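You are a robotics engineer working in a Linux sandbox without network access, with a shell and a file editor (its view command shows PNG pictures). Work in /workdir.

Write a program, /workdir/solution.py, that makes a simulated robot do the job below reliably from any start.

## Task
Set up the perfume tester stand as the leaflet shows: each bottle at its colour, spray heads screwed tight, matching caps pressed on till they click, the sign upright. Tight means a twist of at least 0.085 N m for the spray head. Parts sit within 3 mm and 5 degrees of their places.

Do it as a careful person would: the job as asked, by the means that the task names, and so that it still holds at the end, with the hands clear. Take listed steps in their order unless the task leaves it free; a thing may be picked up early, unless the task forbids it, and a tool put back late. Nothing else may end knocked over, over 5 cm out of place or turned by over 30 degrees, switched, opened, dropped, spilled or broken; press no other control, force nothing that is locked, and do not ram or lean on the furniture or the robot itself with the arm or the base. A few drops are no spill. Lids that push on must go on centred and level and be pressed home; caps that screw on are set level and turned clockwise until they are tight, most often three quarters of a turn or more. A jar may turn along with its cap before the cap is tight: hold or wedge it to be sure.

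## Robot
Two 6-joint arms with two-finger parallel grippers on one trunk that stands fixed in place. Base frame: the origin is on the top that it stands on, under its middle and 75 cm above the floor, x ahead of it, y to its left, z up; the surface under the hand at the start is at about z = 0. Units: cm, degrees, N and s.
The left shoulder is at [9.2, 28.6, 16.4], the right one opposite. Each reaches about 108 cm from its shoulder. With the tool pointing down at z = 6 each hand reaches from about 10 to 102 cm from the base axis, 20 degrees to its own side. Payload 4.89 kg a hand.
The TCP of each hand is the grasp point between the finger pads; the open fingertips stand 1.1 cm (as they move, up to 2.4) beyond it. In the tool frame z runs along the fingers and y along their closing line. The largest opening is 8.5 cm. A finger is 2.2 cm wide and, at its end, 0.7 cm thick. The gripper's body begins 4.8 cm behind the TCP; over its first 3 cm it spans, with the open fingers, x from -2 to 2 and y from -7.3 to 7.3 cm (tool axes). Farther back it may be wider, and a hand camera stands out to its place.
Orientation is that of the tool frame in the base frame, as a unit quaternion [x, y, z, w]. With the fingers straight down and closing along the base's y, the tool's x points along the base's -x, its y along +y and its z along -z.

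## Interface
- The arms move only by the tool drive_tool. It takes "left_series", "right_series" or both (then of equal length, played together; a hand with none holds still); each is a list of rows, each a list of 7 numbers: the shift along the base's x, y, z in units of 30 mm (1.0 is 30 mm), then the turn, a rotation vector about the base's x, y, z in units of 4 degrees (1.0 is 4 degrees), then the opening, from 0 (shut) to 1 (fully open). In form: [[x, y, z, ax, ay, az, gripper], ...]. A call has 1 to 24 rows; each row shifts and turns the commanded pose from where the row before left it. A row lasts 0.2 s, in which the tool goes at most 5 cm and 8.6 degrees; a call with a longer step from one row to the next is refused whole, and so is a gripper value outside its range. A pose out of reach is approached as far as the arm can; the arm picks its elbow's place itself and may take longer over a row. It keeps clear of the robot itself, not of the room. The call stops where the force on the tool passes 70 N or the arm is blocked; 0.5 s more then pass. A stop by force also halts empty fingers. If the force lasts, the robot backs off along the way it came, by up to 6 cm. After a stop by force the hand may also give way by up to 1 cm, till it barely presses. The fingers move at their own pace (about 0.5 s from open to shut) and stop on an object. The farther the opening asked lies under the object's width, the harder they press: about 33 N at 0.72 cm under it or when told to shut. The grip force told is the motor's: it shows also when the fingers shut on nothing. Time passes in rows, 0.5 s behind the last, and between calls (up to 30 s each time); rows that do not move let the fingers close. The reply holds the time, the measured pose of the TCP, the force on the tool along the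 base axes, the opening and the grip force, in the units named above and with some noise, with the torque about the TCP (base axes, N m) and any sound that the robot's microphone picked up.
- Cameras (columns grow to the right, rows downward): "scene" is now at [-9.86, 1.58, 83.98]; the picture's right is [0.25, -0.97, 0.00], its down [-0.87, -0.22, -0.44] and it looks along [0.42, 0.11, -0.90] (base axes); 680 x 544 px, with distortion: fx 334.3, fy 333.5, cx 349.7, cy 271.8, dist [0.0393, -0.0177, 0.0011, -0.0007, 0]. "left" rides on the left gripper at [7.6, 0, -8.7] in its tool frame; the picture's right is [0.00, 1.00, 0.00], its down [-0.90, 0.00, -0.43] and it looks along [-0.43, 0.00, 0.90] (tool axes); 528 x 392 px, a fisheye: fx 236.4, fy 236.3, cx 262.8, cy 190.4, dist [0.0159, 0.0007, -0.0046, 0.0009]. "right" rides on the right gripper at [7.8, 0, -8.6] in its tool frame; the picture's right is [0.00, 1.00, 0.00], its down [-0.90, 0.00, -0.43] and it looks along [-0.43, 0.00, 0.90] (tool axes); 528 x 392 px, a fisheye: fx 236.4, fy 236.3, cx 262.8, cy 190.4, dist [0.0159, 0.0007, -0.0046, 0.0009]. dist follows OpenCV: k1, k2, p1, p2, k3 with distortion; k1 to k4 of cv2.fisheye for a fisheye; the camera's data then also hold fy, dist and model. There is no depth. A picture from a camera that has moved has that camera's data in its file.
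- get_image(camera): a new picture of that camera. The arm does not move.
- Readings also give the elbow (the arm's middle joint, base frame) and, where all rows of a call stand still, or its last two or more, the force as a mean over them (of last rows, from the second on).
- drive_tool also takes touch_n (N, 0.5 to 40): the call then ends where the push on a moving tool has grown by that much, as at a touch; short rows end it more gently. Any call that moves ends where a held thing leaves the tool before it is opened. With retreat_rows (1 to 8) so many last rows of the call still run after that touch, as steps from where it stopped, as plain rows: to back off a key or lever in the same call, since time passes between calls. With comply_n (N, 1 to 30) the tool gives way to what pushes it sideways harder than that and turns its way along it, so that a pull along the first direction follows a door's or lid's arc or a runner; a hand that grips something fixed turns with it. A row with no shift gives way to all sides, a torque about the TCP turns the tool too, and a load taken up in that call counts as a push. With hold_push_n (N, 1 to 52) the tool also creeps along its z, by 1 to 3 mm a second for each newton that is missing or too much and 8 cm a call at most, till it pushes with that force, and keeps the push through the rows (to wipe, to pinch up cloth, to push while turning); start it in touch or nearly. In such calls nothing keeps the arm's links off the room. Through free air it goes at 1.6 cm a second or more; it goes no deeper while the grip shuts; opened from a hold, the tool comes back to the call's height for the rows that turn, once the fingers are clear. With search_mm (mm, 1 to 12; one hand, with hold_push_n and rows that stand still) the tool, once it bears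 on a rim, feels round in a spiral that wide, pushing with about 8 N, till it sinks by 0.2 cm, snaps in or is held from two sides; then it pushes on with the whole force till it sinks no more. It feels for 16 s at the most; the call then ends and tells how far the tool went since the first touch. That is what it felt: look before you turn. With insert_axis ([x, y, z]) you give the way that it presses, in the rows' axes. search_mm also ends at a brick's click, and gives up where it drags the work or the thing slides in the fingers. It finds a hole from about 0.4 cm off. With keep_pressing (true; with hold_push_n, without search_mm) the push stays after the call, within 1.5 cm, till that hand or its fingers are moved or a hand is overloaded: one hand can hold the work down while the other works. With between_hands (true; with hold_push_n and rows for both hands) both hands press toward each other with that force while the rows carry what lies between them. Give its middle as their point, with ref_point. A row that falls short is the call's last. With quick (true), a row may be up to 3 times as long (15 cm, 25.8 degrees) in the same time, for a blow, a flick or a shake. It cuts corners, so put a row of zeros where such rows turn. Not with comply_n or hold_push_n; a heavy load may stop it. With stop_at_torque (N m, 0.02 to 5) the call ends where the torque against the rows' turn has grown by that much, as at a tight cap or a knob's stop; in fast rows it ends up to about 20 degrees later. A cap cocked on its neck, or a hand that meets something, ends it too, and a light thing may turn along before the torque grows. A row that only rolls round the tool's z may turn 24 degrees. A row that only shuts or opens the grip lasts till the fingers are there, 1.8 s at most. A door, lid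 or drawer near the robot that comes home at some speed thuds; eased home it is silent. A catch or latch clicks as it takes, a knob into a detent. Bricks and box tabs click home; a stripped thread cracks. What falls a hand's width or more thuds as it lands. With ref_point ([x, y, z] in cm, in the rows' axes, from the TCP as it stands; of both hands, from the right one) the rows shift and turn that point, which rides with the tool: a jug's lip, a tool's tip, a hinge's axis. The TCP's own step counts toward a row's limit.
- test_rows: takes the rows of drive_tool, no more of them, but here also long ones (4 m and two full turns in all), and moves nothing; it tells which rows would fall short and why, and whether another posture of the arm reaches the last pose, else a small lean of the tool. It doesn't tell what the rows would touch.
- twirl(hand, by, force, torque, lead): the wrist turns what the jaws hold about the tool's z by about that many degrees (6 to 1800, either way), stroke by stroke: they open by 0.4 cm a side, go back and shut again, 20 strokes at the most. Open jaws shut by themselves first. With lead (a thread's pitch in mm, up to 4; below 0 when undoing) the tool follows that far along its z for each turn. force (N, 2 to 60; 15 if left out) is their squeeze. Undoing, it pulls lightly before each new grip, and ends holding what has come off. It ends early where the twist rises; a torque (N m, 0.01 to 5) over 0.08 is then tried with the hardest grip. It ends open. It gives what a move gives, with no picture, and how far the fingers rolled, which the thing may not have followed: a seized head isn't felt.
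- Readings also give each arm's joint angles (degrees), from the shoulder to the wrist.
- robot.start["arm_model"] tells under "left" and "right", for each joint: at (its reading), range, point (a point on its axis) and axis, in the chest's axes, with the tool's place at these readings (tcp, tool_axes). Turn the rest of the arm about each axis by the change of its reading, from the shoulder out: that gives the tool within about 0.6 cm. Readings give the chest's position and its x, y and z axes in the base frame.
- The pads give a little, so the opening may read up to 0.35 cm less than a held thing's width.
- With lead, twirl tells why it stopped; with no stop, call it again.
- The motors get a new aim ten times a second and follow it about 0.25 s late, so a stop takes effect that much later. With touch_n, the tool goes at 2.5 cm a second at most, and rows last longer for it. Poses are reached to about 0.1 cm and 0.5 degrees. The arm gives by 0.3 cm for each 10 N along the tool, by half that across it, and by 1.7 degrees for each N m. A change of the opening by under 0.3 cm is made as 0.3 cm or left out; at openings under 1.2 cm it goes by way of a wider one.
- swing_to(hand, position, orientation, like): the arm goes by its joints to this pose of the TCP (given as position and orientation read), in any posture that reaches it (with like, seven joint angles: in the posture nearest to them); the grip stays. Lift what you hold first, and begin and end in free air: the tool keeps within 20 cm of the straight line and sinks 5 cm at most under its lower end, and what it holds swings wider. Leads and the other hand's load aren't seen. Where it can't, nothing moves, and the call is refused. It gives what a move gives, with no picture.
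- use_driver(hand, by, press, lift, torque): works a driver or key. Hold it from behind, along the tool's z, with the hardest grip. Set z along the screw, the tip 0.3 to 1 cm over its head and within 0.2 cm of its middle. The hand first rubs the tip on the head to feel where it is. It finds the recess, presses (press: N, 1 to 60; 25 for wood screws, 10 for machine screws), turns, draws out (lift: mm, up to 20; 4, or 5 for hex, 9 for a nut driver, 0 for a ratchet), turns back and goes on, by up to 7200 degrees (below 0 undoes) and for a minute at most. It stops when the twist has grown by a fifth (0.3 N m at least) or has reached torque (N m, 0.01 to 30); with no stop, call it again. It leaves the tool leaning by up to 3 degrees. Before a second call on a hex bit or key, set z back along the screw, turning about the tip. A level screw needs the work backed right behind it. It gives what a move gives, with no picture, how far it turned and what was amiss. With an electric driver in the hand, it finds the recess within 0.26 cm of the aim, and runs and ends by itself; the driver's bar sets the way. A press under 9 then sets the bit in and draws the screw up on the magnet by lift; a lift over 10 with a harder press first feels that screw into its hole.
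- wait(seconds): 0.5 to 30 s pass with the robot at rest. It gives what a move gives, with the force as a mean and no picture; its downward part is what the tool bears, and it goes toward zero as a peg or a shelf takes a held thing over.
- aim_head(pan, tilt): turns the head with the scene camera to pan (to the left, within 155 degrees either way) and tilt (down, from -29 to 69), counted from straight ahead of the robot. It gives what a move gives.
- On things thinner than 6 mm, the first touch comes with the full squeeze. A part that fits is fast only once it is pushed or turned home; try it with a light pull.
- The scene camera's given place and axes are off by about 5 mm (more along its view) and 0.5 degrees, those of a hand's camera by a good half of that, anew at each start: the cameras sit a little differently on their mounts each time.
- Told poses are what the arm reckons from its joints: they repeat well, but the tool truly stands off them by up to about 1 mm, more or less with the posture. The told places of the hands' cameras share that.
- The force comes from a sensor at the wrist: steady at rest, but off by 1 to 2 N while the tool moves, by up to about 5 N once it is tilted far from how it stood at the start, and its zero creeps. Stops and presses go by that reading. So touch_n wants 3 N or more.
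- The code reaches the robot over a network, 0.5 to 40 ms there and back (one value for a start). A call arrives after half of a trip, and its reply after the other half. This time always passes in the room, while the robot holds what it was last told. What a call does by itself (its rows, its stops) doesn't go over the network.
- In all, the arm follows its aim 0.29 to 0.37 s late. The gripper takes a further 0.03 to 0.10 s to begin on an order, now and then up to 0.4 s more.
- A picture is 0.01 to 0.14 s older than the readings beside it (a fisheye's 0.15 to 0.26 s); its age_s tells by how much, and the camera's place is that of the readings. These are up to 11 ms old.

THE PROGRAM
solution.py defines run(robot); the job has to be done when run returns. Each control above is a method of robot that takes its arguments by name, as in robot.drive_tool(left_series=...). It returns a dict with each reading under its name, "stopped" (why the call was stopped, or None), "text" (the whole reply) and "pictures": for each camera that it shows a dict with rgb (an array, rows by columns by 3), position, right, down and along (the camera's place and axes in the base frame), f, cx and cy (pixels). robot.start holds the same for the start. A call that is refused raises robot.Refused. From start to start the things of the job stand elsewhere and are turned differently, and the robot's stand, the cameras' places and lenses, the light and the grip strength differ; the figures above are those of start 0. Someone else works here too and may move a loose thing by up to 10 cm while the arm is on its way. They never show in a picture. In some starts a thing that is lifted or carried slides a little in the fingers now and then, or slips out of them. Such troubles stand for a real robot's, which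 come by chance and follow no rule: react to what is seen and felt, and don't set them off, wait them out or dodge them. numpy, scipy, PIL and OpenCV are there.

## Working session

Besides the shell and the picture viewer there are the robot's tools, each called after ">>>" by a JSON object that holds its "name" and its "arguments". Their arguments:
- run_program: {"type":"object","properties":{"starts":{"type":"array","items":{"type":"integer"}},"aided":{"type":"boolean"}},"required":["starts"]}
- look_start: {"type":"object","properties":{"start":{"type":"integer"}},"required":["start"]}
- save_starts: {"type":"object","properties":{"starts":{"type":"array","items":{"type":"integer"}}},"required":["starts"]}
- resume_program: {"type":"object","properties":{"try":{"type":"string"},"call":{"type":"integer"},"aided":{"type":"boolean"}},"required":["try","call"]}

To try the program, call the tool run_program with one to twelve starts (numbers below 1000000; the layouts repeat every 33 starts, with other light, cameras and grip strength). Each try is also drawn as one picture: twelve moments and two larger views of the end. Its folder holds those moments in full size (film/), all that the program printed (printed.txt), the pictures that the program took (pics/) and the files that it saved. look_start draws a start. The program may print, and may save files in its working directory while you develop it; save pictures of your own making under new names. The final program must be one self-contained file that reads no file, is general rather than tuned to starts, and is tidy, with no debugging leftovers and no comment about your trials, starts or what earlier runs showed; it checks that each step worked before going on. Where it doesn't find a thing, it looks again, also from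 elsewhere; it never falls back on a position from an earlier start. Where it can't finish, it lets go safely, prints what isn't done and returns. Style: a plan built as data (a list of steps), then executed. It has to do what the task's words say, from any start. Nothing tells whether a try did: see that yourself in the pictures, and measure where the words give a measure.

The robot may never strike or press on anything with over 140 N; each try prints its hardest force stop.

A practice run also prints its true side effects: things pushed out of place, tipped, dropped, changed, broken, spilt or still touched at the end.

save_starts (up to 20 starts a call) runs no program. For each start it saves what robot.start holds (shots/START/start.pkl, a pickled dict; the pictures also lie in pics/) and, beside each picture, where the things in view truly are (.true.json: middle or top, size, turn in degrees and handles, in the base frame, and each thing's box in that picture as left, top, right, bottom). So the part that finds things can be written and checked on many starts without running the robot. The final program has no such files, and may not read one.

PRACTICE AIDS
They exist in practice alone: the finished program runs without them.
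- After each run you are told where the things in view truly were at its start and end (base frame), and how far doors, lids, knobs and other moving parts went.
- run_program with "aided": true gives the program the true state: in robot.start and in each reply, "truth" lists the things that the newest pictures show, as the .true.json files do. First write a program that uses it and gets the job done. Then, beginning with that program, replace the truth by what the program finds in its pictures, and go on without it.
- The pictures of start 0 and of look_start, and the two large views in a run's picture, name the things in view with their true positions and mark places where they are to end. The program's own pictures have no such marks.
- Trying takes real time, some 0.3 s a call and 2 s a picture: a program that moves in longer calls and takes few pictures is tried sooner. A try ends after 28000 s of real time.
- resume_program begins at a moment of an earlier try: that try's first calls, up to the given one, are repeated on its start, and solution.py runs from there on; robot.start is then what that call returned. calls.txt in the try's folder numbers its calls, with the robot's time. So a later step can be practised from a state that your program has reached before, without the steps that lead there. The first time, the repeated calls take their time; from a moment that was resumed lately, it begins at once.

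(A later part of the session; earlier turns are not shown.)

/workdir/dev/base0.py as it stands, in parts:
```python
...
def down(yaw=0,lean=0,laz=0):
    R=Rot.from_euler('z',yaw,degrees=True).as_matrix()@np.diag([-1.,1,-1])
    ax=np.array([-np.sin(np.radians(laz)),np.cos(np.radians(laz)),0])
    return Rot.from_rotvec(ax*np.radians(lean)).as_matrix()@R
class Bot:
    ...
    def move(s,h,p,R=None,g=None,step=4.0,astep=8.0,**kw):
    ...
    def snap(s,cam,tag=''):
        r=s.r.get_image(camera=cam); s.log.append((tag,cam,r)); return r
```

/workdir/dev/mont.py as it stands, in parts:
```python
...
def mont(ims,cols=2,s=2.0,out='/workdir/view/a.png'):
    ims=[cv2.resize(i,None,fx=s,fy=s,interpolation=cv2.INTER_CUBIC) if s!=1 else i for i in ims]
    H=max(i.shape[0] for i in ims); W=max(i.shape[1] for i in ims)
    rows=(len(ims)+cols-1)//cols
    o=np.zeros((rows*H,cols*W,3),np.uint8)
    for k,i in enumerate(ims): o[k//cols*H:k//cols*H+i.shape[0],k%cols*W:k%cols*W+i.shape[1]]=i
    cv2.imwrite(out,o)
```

View /workdir/view/a.png

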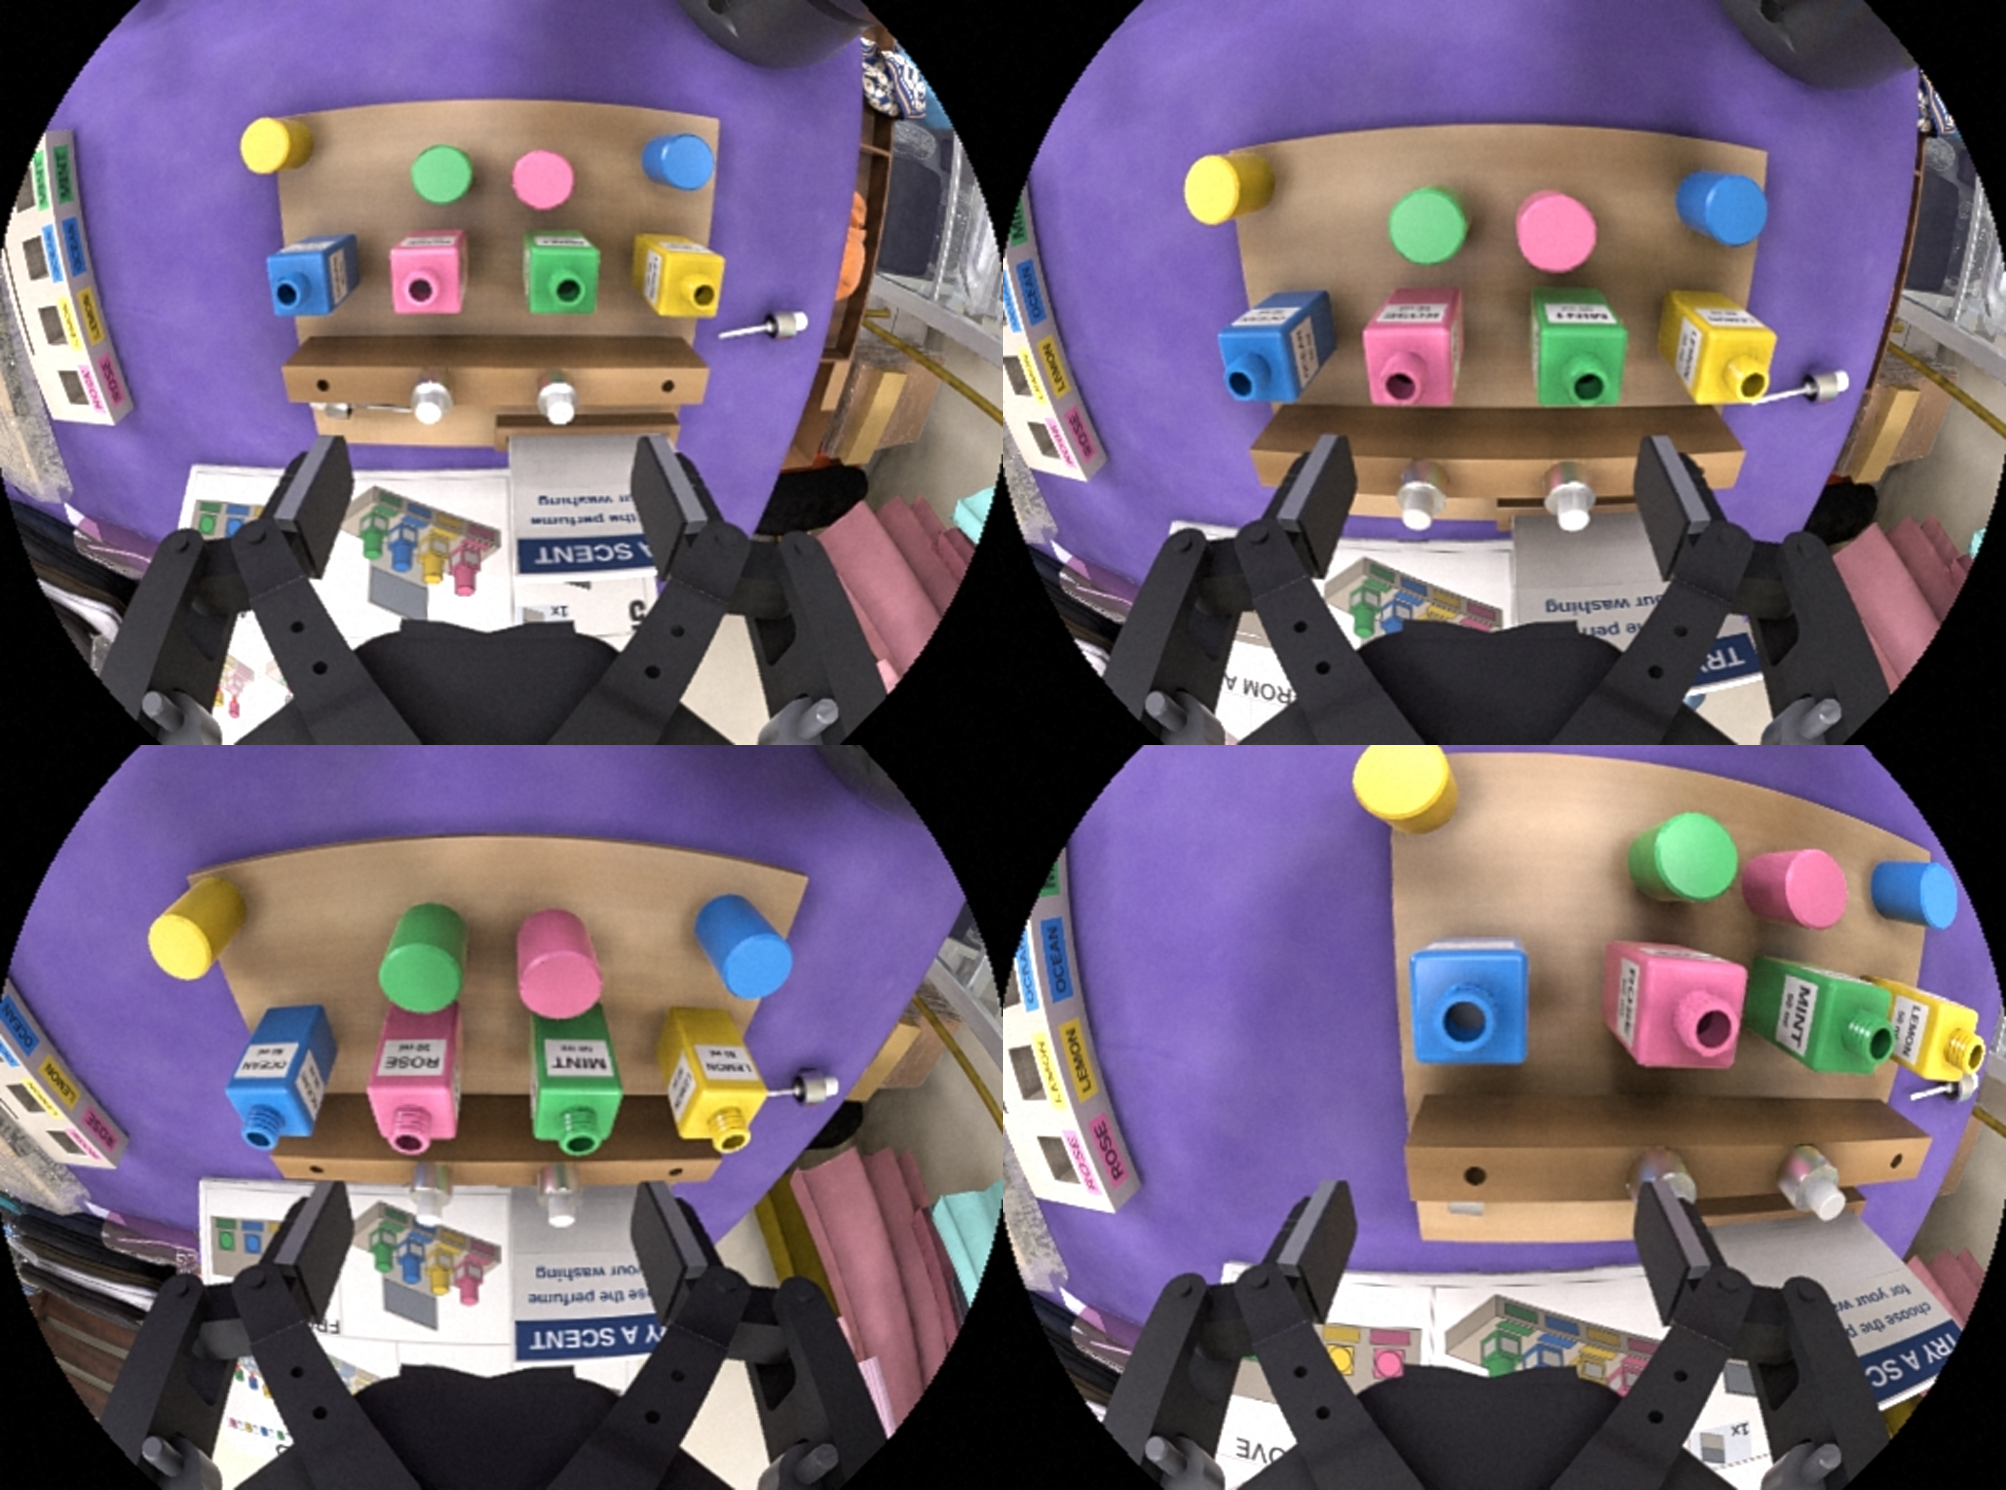

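View /workdir/view/b.png

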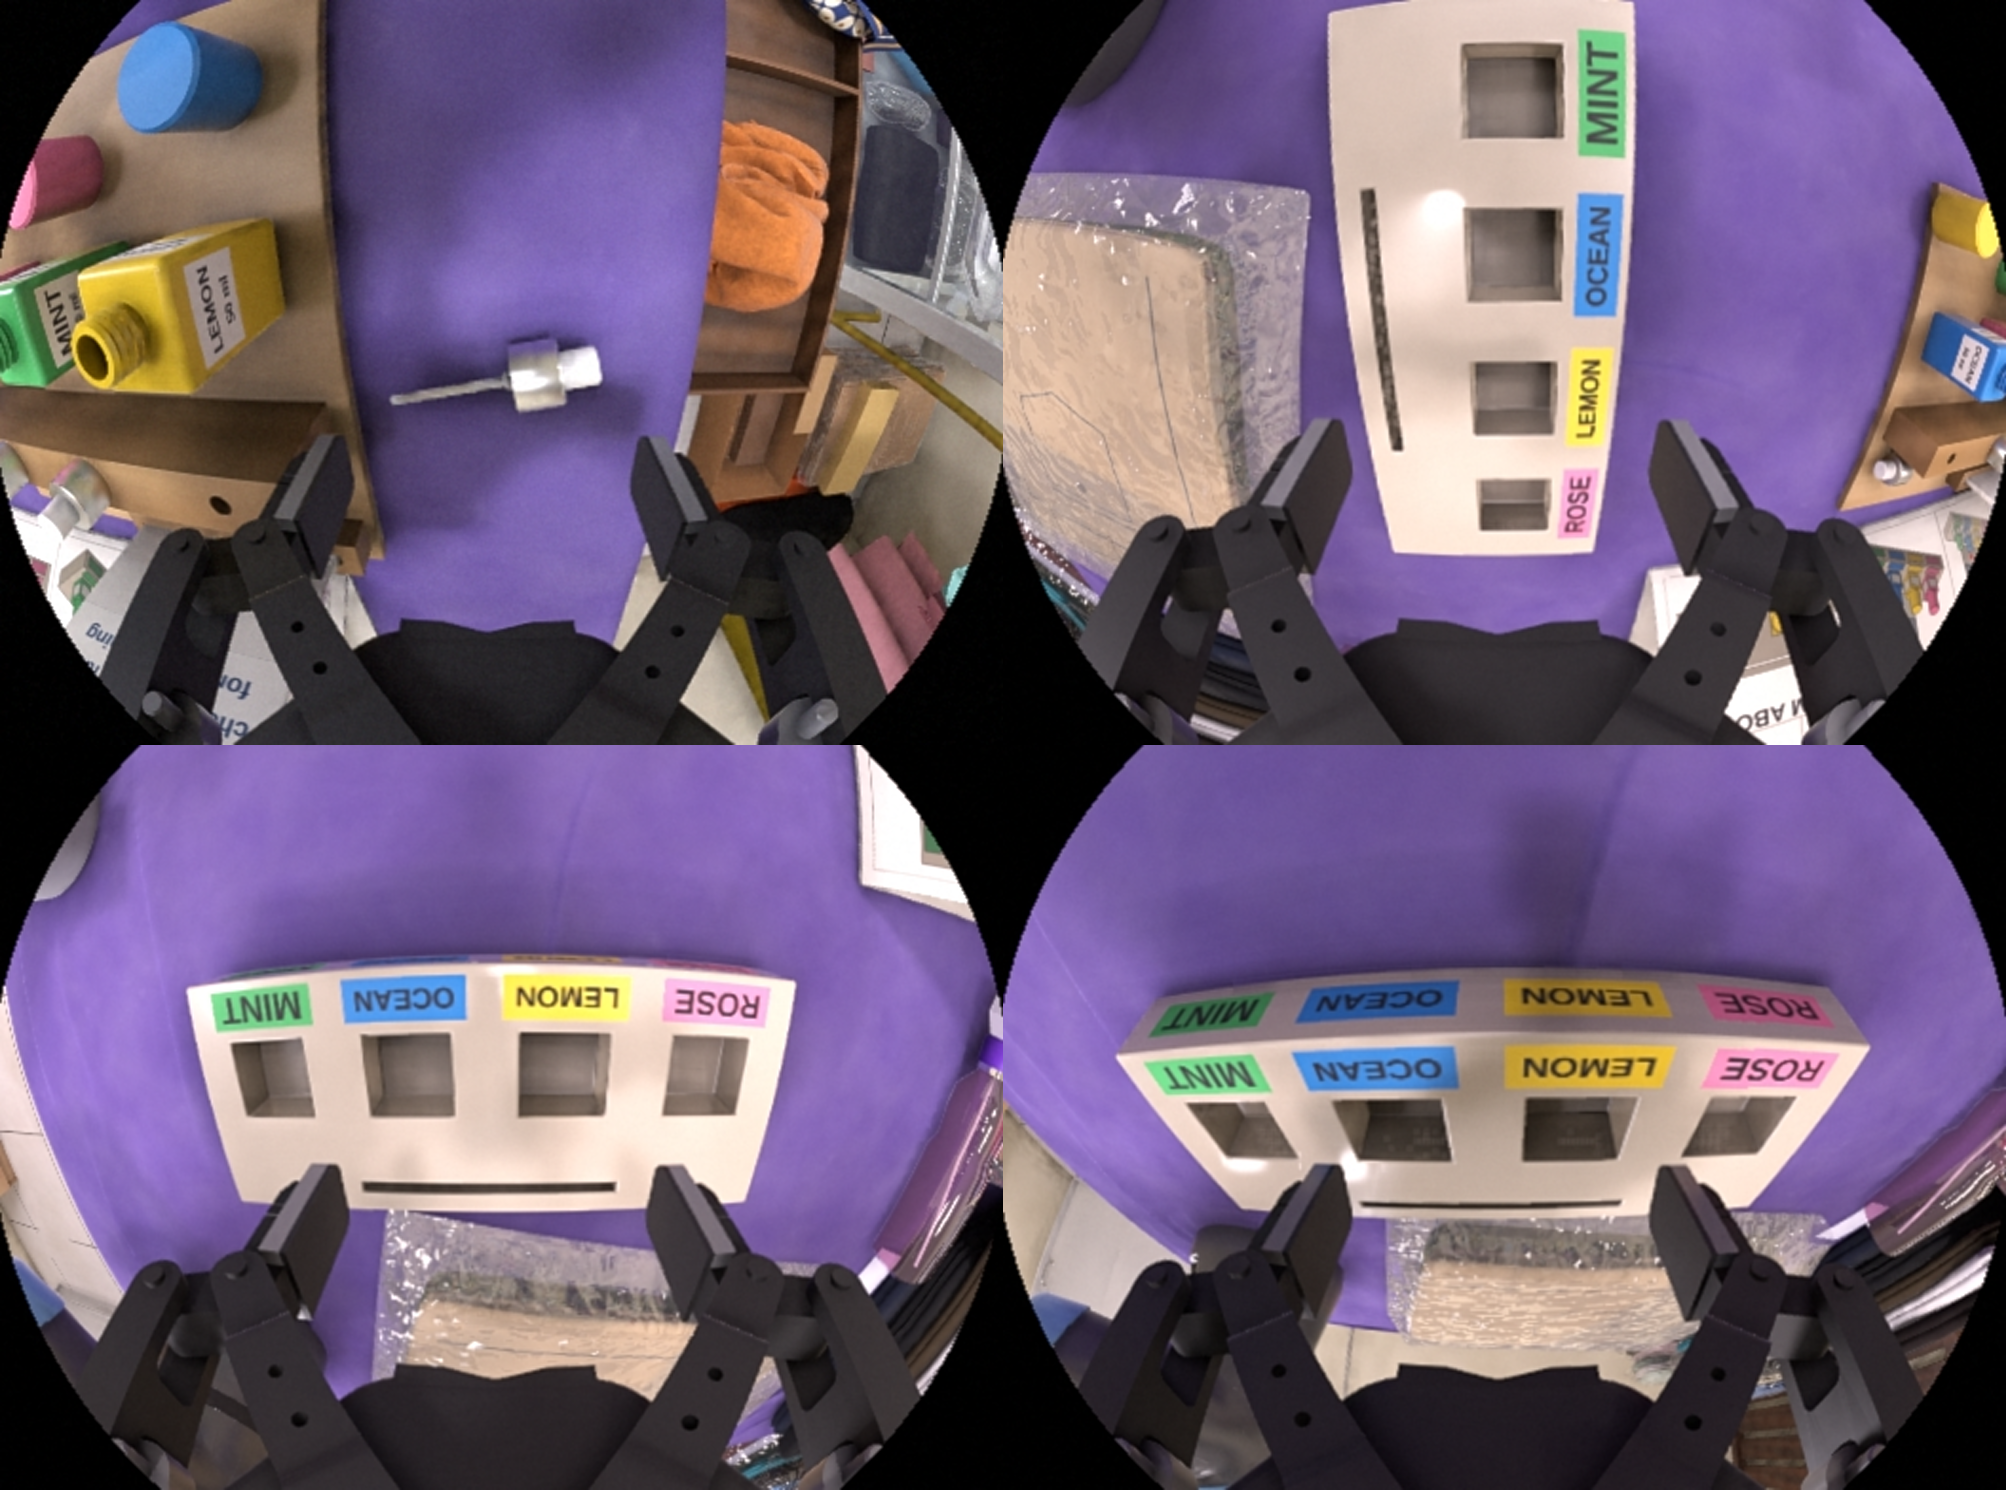

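View /workdir/runs/003_start0/film.png

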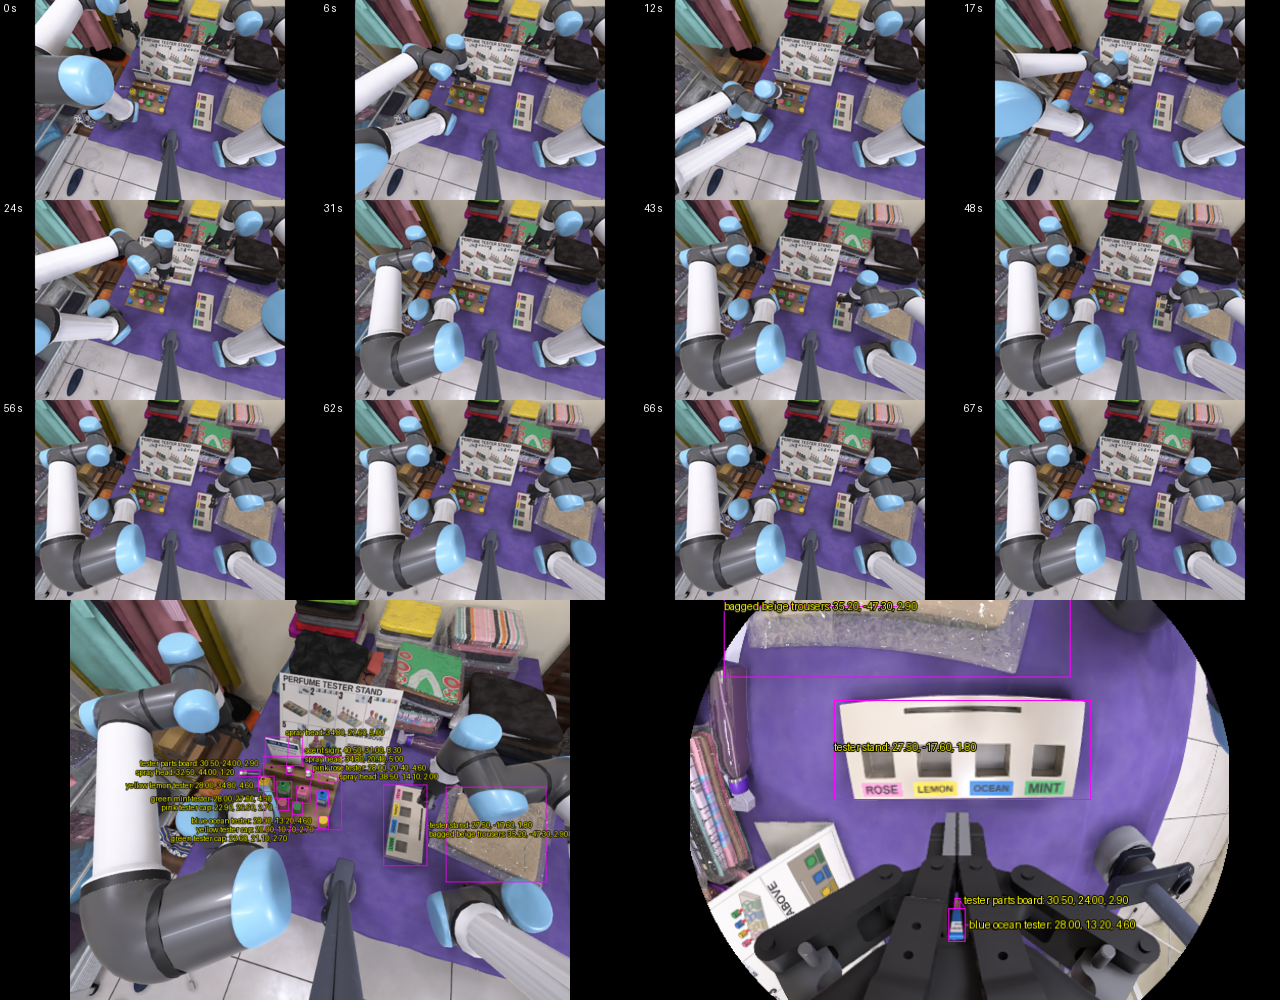

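```bash
cd /workdir; cat > dev/cam0.py <<'E'
import numpy as np, cv2, pickle
from scipy.spatial.transform import Rotation as Rot
class V:
    def __init__(s,p,d=np.zeros(6)):
        s.p=p; s.rgb=p['rgb']; s.R0=np.column_stack([p['right'],p['down'],p['along']]); s.t0=np.array(p['position'],float); s.set(d)
    def set(s,d):
        s.R=s.R0@Rot.from_rotvec(d[3:],degrees=True).as_matrix(); s.t=s.t0+s.R0@d[:3]
    def proj(s,X):
        c=(np.asarray(X,float)-s.t)@s.R; p=s.p; k=p['dist']
        r=np.hypot(c[...,0],c[...,1])+1e-12; th=np.arctan2(r,c[...,2]); t2=th*th
        g=th*(1+t2*(k[0]+t2*(k[1]+t2*(k[2]+t2*k[3]))))/r
        return np.stack([p['f']*g*c[...,0]+p['cx'],p['fy']*g*c[...,1]+p['cy']],-1)
    def ray(s,uv):
        p=s.p;k=p['dist']; uv=np.asarray(uv,float); x=(uv[...,0]-p['cx'])/p['f']; y=(uv[...,1]-p['cy'])/p['fy']; d=np.hypot(x,y)+1e-12; th=d.copy()
        for _ in range(6):
            t2=th*th; th=d/(1+t2*(k[0]+t2*(k[1]+t2*(k[2]+t2*k[3]))))
        return np.stack([np.sin(th)*x/d,np.sin(th)*y/d,np.cos(th)],-1)@s.R.T
    def rect(s,o,a,b,ra,rb,ppc=30,grid=True):
        A=np.arange(ra[0],ra[1],1/ppc);B=np.arange(rb[0],rb[1],1/ppc)
        X=np.array(o,float)+A[None,:,None]*np.array(a)+B[:,None,None]*np.array(b)
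        uv=s.proj(X).astype(np.float32); im=cv2.remap(s.rgb[:,:,::-1].copy(),uv[...,0],uv[...,1],cv2.INTER_CUBIC)
        if grid:
            for g in range(int(np.ceil(ra[0])),int(ra[1])+1):
                x=int(round((g-ra[0])*ppc))
                for h in range(int(np.ceil(rb[0])),int(rb[1])+1):
                    y=int(round((h-rb[0])*ppc)); cv2.circle(im,(x,y),1,(0,0,255),-1)
                cv2.putText(im,str(g),(x-7,12),0,0.4,(255,255,255),1)
            for h in range(int(np.ceil(rb[0])),int(rb[1])+1): cv2.putText(im,str(h),(0,int((h-rb[0])*ppc)+4),0,0.4,(255,255,255),1)
        return im
def sift_cal(views):
    from scipy.optimize import least_squares
    sf=cv2.SIFT_create(contrastThreshold=0.02,enable_precise_upscale=True); F=[]
    for v in views:
        k,d=sf.detectAndCompute(cv2.cvtColor(v.rgb,cv2.COLOR_RGB2GRAY),None); F.append((np.array([x.pt for x in k]),d))
    M=[]
    for i in range(len(views)):
        for j in range(i):
            if np.linalg.norm(views[i].t-views[j].t)<3: continue
            m=[a for a,b in cv2.BFMatcher().knnMatch(F[i][1],F[j][1],k=2) if a.distance<0.7*b.distance]
            a=F[i][0][[x.queryIdx for x in m]];b=F[j][0][[x.trainIdx for x in m]]
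            if len(a)<3: continue
            ok=np.linalg.norm(a-b,axis=1)>4
            M.append((i,j,a[ok],b[ok]))
    def res(d):
        for v in views: v.set(d)
        o=[]
        for i,j,a,b in M:
            ra,rb=views[i].ray(a),views[j].ray(b); t=views[i].t-views[j].t; t/=np.linalg.norm(t)
            e=np.cross(ra,rb)@t; o.append(236*e/np.sqrt((np.cross(ra,t)**2).sum(1)+(np.cross(rb,t)**2).sum(1)))
        return np.concatenate(o)
    s=least_squares(res,np.zeros(6),loss='cauchy',f_scale=1.0); s=least_squares(res,s.x,loss='cauchy',f_scale=0.3)
    r=res(s.x); print('n',len(r),'med',np.median(abs(r)),'d',s.x.round(3),'sd',(0.3*np.sqrt(np.diag(np.linalg.inv(s.jac.T@s.jac)))).round(3)); return s.x
E
python3 -c "
import sys; sys.path.insert(0,'dev')
from cam0 import *; from mont import *
st,L=pickle.load(open('runs/003_start0/log.pkl','rb'))
VL=[V(r['pictures'][c]) for t,c,r in L if c=='left']; VR=[V(r['pictures'][c]) for t,c,r in L if c=='right']
print(sift_cal(VL),sift_cal(VR[:5]))
a=VR[2].rect([27.5,-17.6,3.6],[-1,0,0],[0,1,0],(-15,15),(-7,7),40)
b=VL[7].rect([0,0,5.8],[0,1,0],[1,0,0],(7,37),(25,40),40)
mont([a,b],1,1,'view/a.png')
"
```

```text
n 4499 med 0.9799217369859616 d [ 0.139 -0.22  -0.69  -0.137  0.343 -0.061] sd [0.014 0.024 0.029 0.026 0.021 0.016]
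n 488 med 0.7766918607139948 d [-0.163  0.606  0.209  0.117  0.827 -1.698] sd [0.044 0.032 0.077 0.046 0.148 0.301]
[ 0.13891513 -0.2195242  -0.69020193 -0.13719531  0.3429733  -0.06076676] [-0.16345503  0.60643715  0.20917479  0.11692989  0.82698742 -1.69834528]
```

View /workdir/view/a.png

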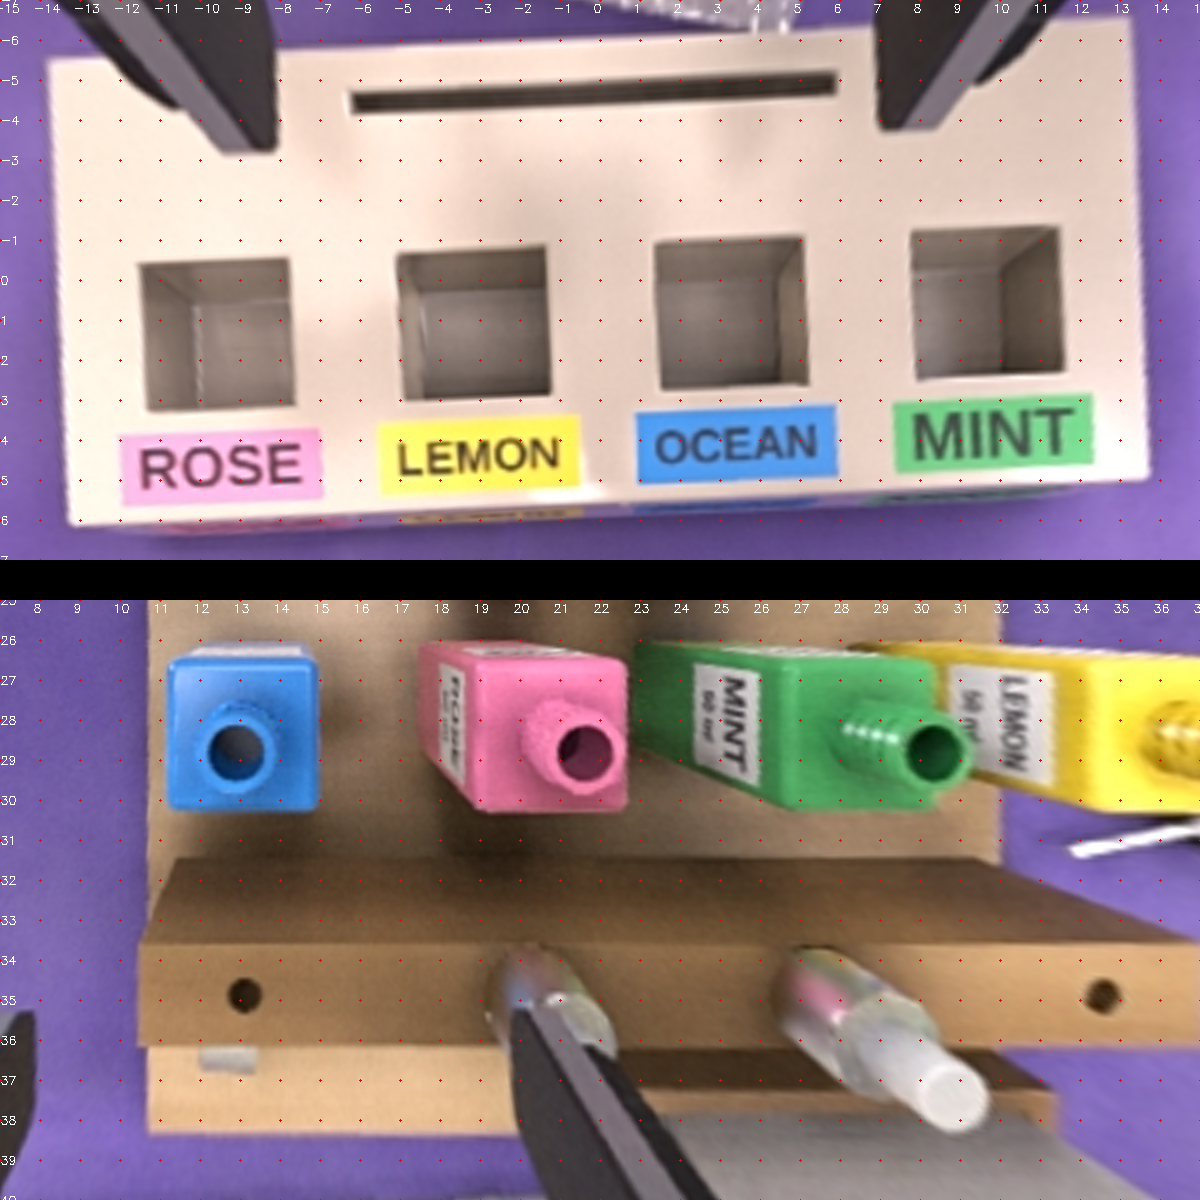

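```bash
cd /workdir; cat dev/base0.py > solution.py; cat >> solution.py <<'E'
def run(robot):
    b=Bot(robot)
    def go(h,p,R,g=None,cam=None,tag=''):
        r=b.move(h,p,R,g); r=robot.wait(seconds=0.6); b.last=r; print(h,p,r[h+'_position'],r[h+'_joint angles'],r[h+'_width'])
        if cam: b.snap(cam,r)
    go('left',[35,36,35],down(0))
    go('right',[40,-14,33],down(0))
    go('right',[32,-14,36],down(90))
    go('right',[32,-14,36],down(90,62,-90))
    go('left',[32,8,24],down(0),1,'right')
    go('left',[32,6,24],down(90),1,'right')
    go('left',[32,6,24],down(90),0.45,'right')
    go('left',[32,6,24],down(90),0.0,'right')
    go('left',[32,4,24],down(0),0.0,'right')
    go('left',[32,4,24],down(-90),0.0,'right')
    go('left',[32,4,24],down(-90),1,'right')
    go('right',[32,-30,36],down(90))
    go('right',[32,-45,36],down(0))
    for p,R in [([38.5,6,22],down(90)),([38.5,16,14],down(90)),([38.5,21,14],down(90,15,-90)),([38.5,30,22],down(90)),([38.5,38,20],down(90)),([38.5,38,22],down(-90)),([38.5,44,12],down(-90,25,90)),([38.5,38,26],down(-90)),([40,30,24],down(-175)),([42,30,26],down(-175,10,0)),([30,20,30],down(-90)),([30,20,30],down(0,30,180))]:
        go('left',p,R,1,'left')
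    go('left',[30,0,26],down(0),1,'left')
    for p,R in [([28,-16,14],down(0)),([28,-16,10],down(-90)),([28,-18,12],down(-175)),([28,-18,22],down(-90,25,0)),([28,-16,12],down(0,25,0)),([28,-18,12],down(90)),([28,-16,12],down(90,25,90))]:
        go('left',p,R,1,'left')
    pickle.dump((robot.start,b.log),open('log.pkl','wb'))
E
```

```text
(no output)
```

>>> {"name": "run_program", "arguments": {"starts": [0], "aided": true}}

```text
start 0: the program ran to its end; ended at 96 s after 93 calls; force stops 0; side effects: none; picture: runs/004_start0/film.png
truly, at the start (base frame, cm): tester stand middle [27.5, -17.6, 1.8], turned -179.0 degrees; pink rose tester middle [28.0, 20.4, 4.6], turned -90.0 degrees; yellow lemon tester middle [28.0, 34.8, 4.6], turned -90.0 degrees; blue ocean tester middle [28.0, 13.2, 4.6], turned -90.0 degrees; green mint tester middle [28.0, 27.6, 4.6], turned -90.0 degrees; scent sign middle [40.5, 31.0, 8.3], turned -90.0 degrees; spray head middle [32.5, 44.0, 1.2], turned -168.0 degrees; pink tester cap middle [22.9, 26.6, 2.7], turned 102.0 degrees; spray head middle [34.8, 27.6, 5.0], turned -90.0 degrees; yellow tester cap middle [20.0, 10.7, 2.7], turned 35.0 degrees; spray head middle [34.8, 20.4, 5.0], turned -90.0 degrees; blue tester cap middle [21.3, 34.8, 2.7], turned -90.0 degrees; spray head middle [38.5, 14.1, 2.0], turned -6.0 degrees; green tester cap middle [22.6, 21.1, 2.7], turned 126.0 degrees; perfume bottle trigger middle [66.2, -13.8, 2.9], turned to -0.0 degrees (shut 0.0, open 16.0); perfume spray bottle middle [62.9, -20.7, 2.9], turned 173.0 degrees
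truly, at the end (base frame, cm): tester stand middle [27.5, -17.6, 1.8], turned -179.0 degrees; pink rose tester middle [28.0, 20.4, 4.6], turned -90.0 degrees; yellow lemon tester middle [28.0, 34.8, 4.6], turned -90.0 degrees; blue ocean tester middle [28.0, 13.2, 4.6], turned -90.0 degrees; green mint tester middle [28.0, 27.6, 4.6], turned -90.0 degrees; scent sign middle [40.5, 31.0, 8.3], turned -90.0 degrees; spray head middle [32.5, 44.0, 1.2], turned -168.0 degrees; pink tester cap middle [22.9, 26.6, 2.7], turned 102.0 degrees; spray head middle [34.8, 27.6, 5.0], turned -90.0 degrees; yellow tester cap middle [20.0, 10.7, 2.7], turned 35.0 degrees; spray head middle [34.8, 20.4, 5.0], turned -90.0 degrees; blue tester cap middle [21.3, 34.8, 2.7], turned -90.0 degrees; spray head middle [38.5, 14.1, 2.0], turned -6.0 degrees; green tester cap middle [22.6, 21.1, 2.7], turned 126.0 degrees; bagged beige trousers middle [35.2, -47.3, 2.9], turned -103.0 degrees; folded sarong middle [35.3, -47.4, 0.9], turned -103.0 degrees
truly, parts that move: perfume bottle trigger turns from 0 (shut) to 16 (open) degrees: -0 at the start, -0 to -0 on the way, -0 at the end
0, 112.8, 105.5, 89.8, 126.3] 8.51
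left [32, 6, 24] [32.01, 6.0, 23.94] [36.6, -7.3, 0.0, 112.6, 105.1, 90.1, 126.8] 3.84
left [32, 6, 24] [32.01, 5.99, 24.03] [36.6, -7.3, 0.0, 112.5, 105.0, 90.1, 126.8] 0.0
left [32, 4, 24] [32.01, 4.0, 24.06] [38.7, -5.0, 0.0, 110.5, 105.4, 89.9, 38.6] 0.0
left [32, 4, 24] [32.01, 4.0, 24.05] [38.8, -4.8, 0.0, 110.2, 105.0, 90.1, -51.2] 0.0
left [32, 4, 24] [32.0, 4.0, 24.03] [38.6, -5.0, 0.0, 110.6, 105.5, 89.8, -51.4] 8.51
right [32, -30, 36] [32.04, -30.02, 35.99] [-3.2, -32.9, 0.0, 111.0, 78.2, 90.0, -93.0] 8.51
right [32, -45, 36] [32.08, -45.03, 35.97] [-37.3, -36.7, 0.0, 112.4, 75.7, 90.0, -37.4] 8.51
left [38.5, 6, 22] [38.45, 6.04, 21.96] [31.8, -0.6, 0.0, 109.5, 108.7, 89.9, 121.7] 8.51
left [38.5, 16, 14] [38.47, 16.0, 13.94] [19.9, -5.4, 0.0, 127.1, 121.7, 90.0, 110.2] 8.51
left [38.5, 21, 14] [38.55, 21.03, 14.11] [21.5, -4.2, 0.0, 125.4, 115.3, 104.0, 112.1] 8.51
left [38.5, 30, 22] [38.44, 29.93, 21.95] [-2.6, -22.4, 0.0, 126.5, 104.2, 89.7, 87.2] 8.51
left [38.5, 38, 20] [38.48, 38.06, 19.95] [-17.1, -24.8, 0.0, 130.8, 106.1, 90.2, 73.2] 8.51
left [38.5, 38, 22] [38.53, 38.16, 21.15] [-17.5, -25.2, 0.0, 129.2, 103.8, 89.9, 175.5] 8.51
left [38.5, 44, 12] [38.47, 38.38, 21.05] [-18.3, -25.4, 0.0, 129.5, 103.8, 89.4, 175.2] 8.51
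left [38.5, 38, 26] [38.45, 38.45, 21.11] [-18.5, -25.5, 0.0, 129.4, 103.6, 89.4, 175.1] 8.51
left [40, 30, 24] [38.54, 37.67, 21.39] [-17.4, -25.4, 0.0, 128.9, 103.2, 88.9, 175.2] 8.51
left [42, 30, 26] [38.84, 37.01, 21.95] [-16.0, -24.2, 0.0, 127.1, 101.5, 89.0, 175.4] 8.51
left [30, 20, 30] [38.84, 37.01, 21.95] [-16.0, -24.2, 0.0, 127.1, 101.5, 89.0, 175.4] 8.51
left [30, 20, 30] [38.71, 37.09, 22.02] [-16.6, -24.6, 0.0, 127.2, 101.2, 88.5, 175.2] 8.51
left [30, 0, 26] [38.71, 37.09, 22.02] [-16.6, -24.6, 0.0, 127.2, 101.2, 88.5, 175.2] 8.51
left [28, -16, 14] [38.63, 37.07, 22.01] [-17.0, -24.9, 0.0, 127.4, 101.0, 88.0, 175.3] 8.51
left [28, -16, 10] [38.51, 37.05, 21.92] [-17.0, -25.0, 0.0, 127.6, 101.1, 88.0, 175.3] 8.51
left [28, -18, 12] [38.39, 36.7, 21.82] [-16.4, -25.1, 0.0, 127.8, 101.2, 88.0, 175.3] 8.51
left [28, -18, 22] [38.31, 36.69, 21.82] [-16.5, -25.3, 0.0, 127.9, 101.2, 88.0, 175.3] 8.51
left [28, -16, 12] [38.31, 36.69, 21.82] [-16.5, -25.3, 0.0, 127.9, 101.2, 88.0, 175.3] 8.51
left [28, -18, 12] [27.94, -18.12, 12.13] [57.7, 25.1, 0.0, 93.1, 118.1, 89.6, 147.9] 8.51
left [28, -16, 12] [27.96, -15.98, 11.98] [50.6, 17.1, 0.0, 115.4, 152.5, 74.6, 143.4] 8.51
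```

```bash
cd /workdir; python3 -c "
import sys; sys.path.insert(0,'dev')
from cam0 import *; from mont import *
st,L=pickle.load(open('runs/004_start0/log.pkl','rb'))
o=[]
for k,a in [(0,0),(1,1),(2,1),(3,1),(4,0),(5,1)]:
    r,c,q=L[k]; v=V(q['pictures'][c]); p=np.array(r['left_position']); R=Rot.from_quat(r['left_orientation']).as_matrix()
    im=v.rect(p,R[:,a],R[:,2],(-9,12) if a==0 else (-10,11),(-19,4),30)
    o.append(np.clip(255*(im/255.)**0.6,0,255).astype(np.uint8))
mont(o,3,1,'view/a.png')
I=[r['pictures'][c]['rgb'][:,:,::-1].copy() for t,c,r in L]
mont([I[k] for k in (8,9,10,11,12,24)],3,1.25,'view/b.png')
"
```

```text
(no output)
```

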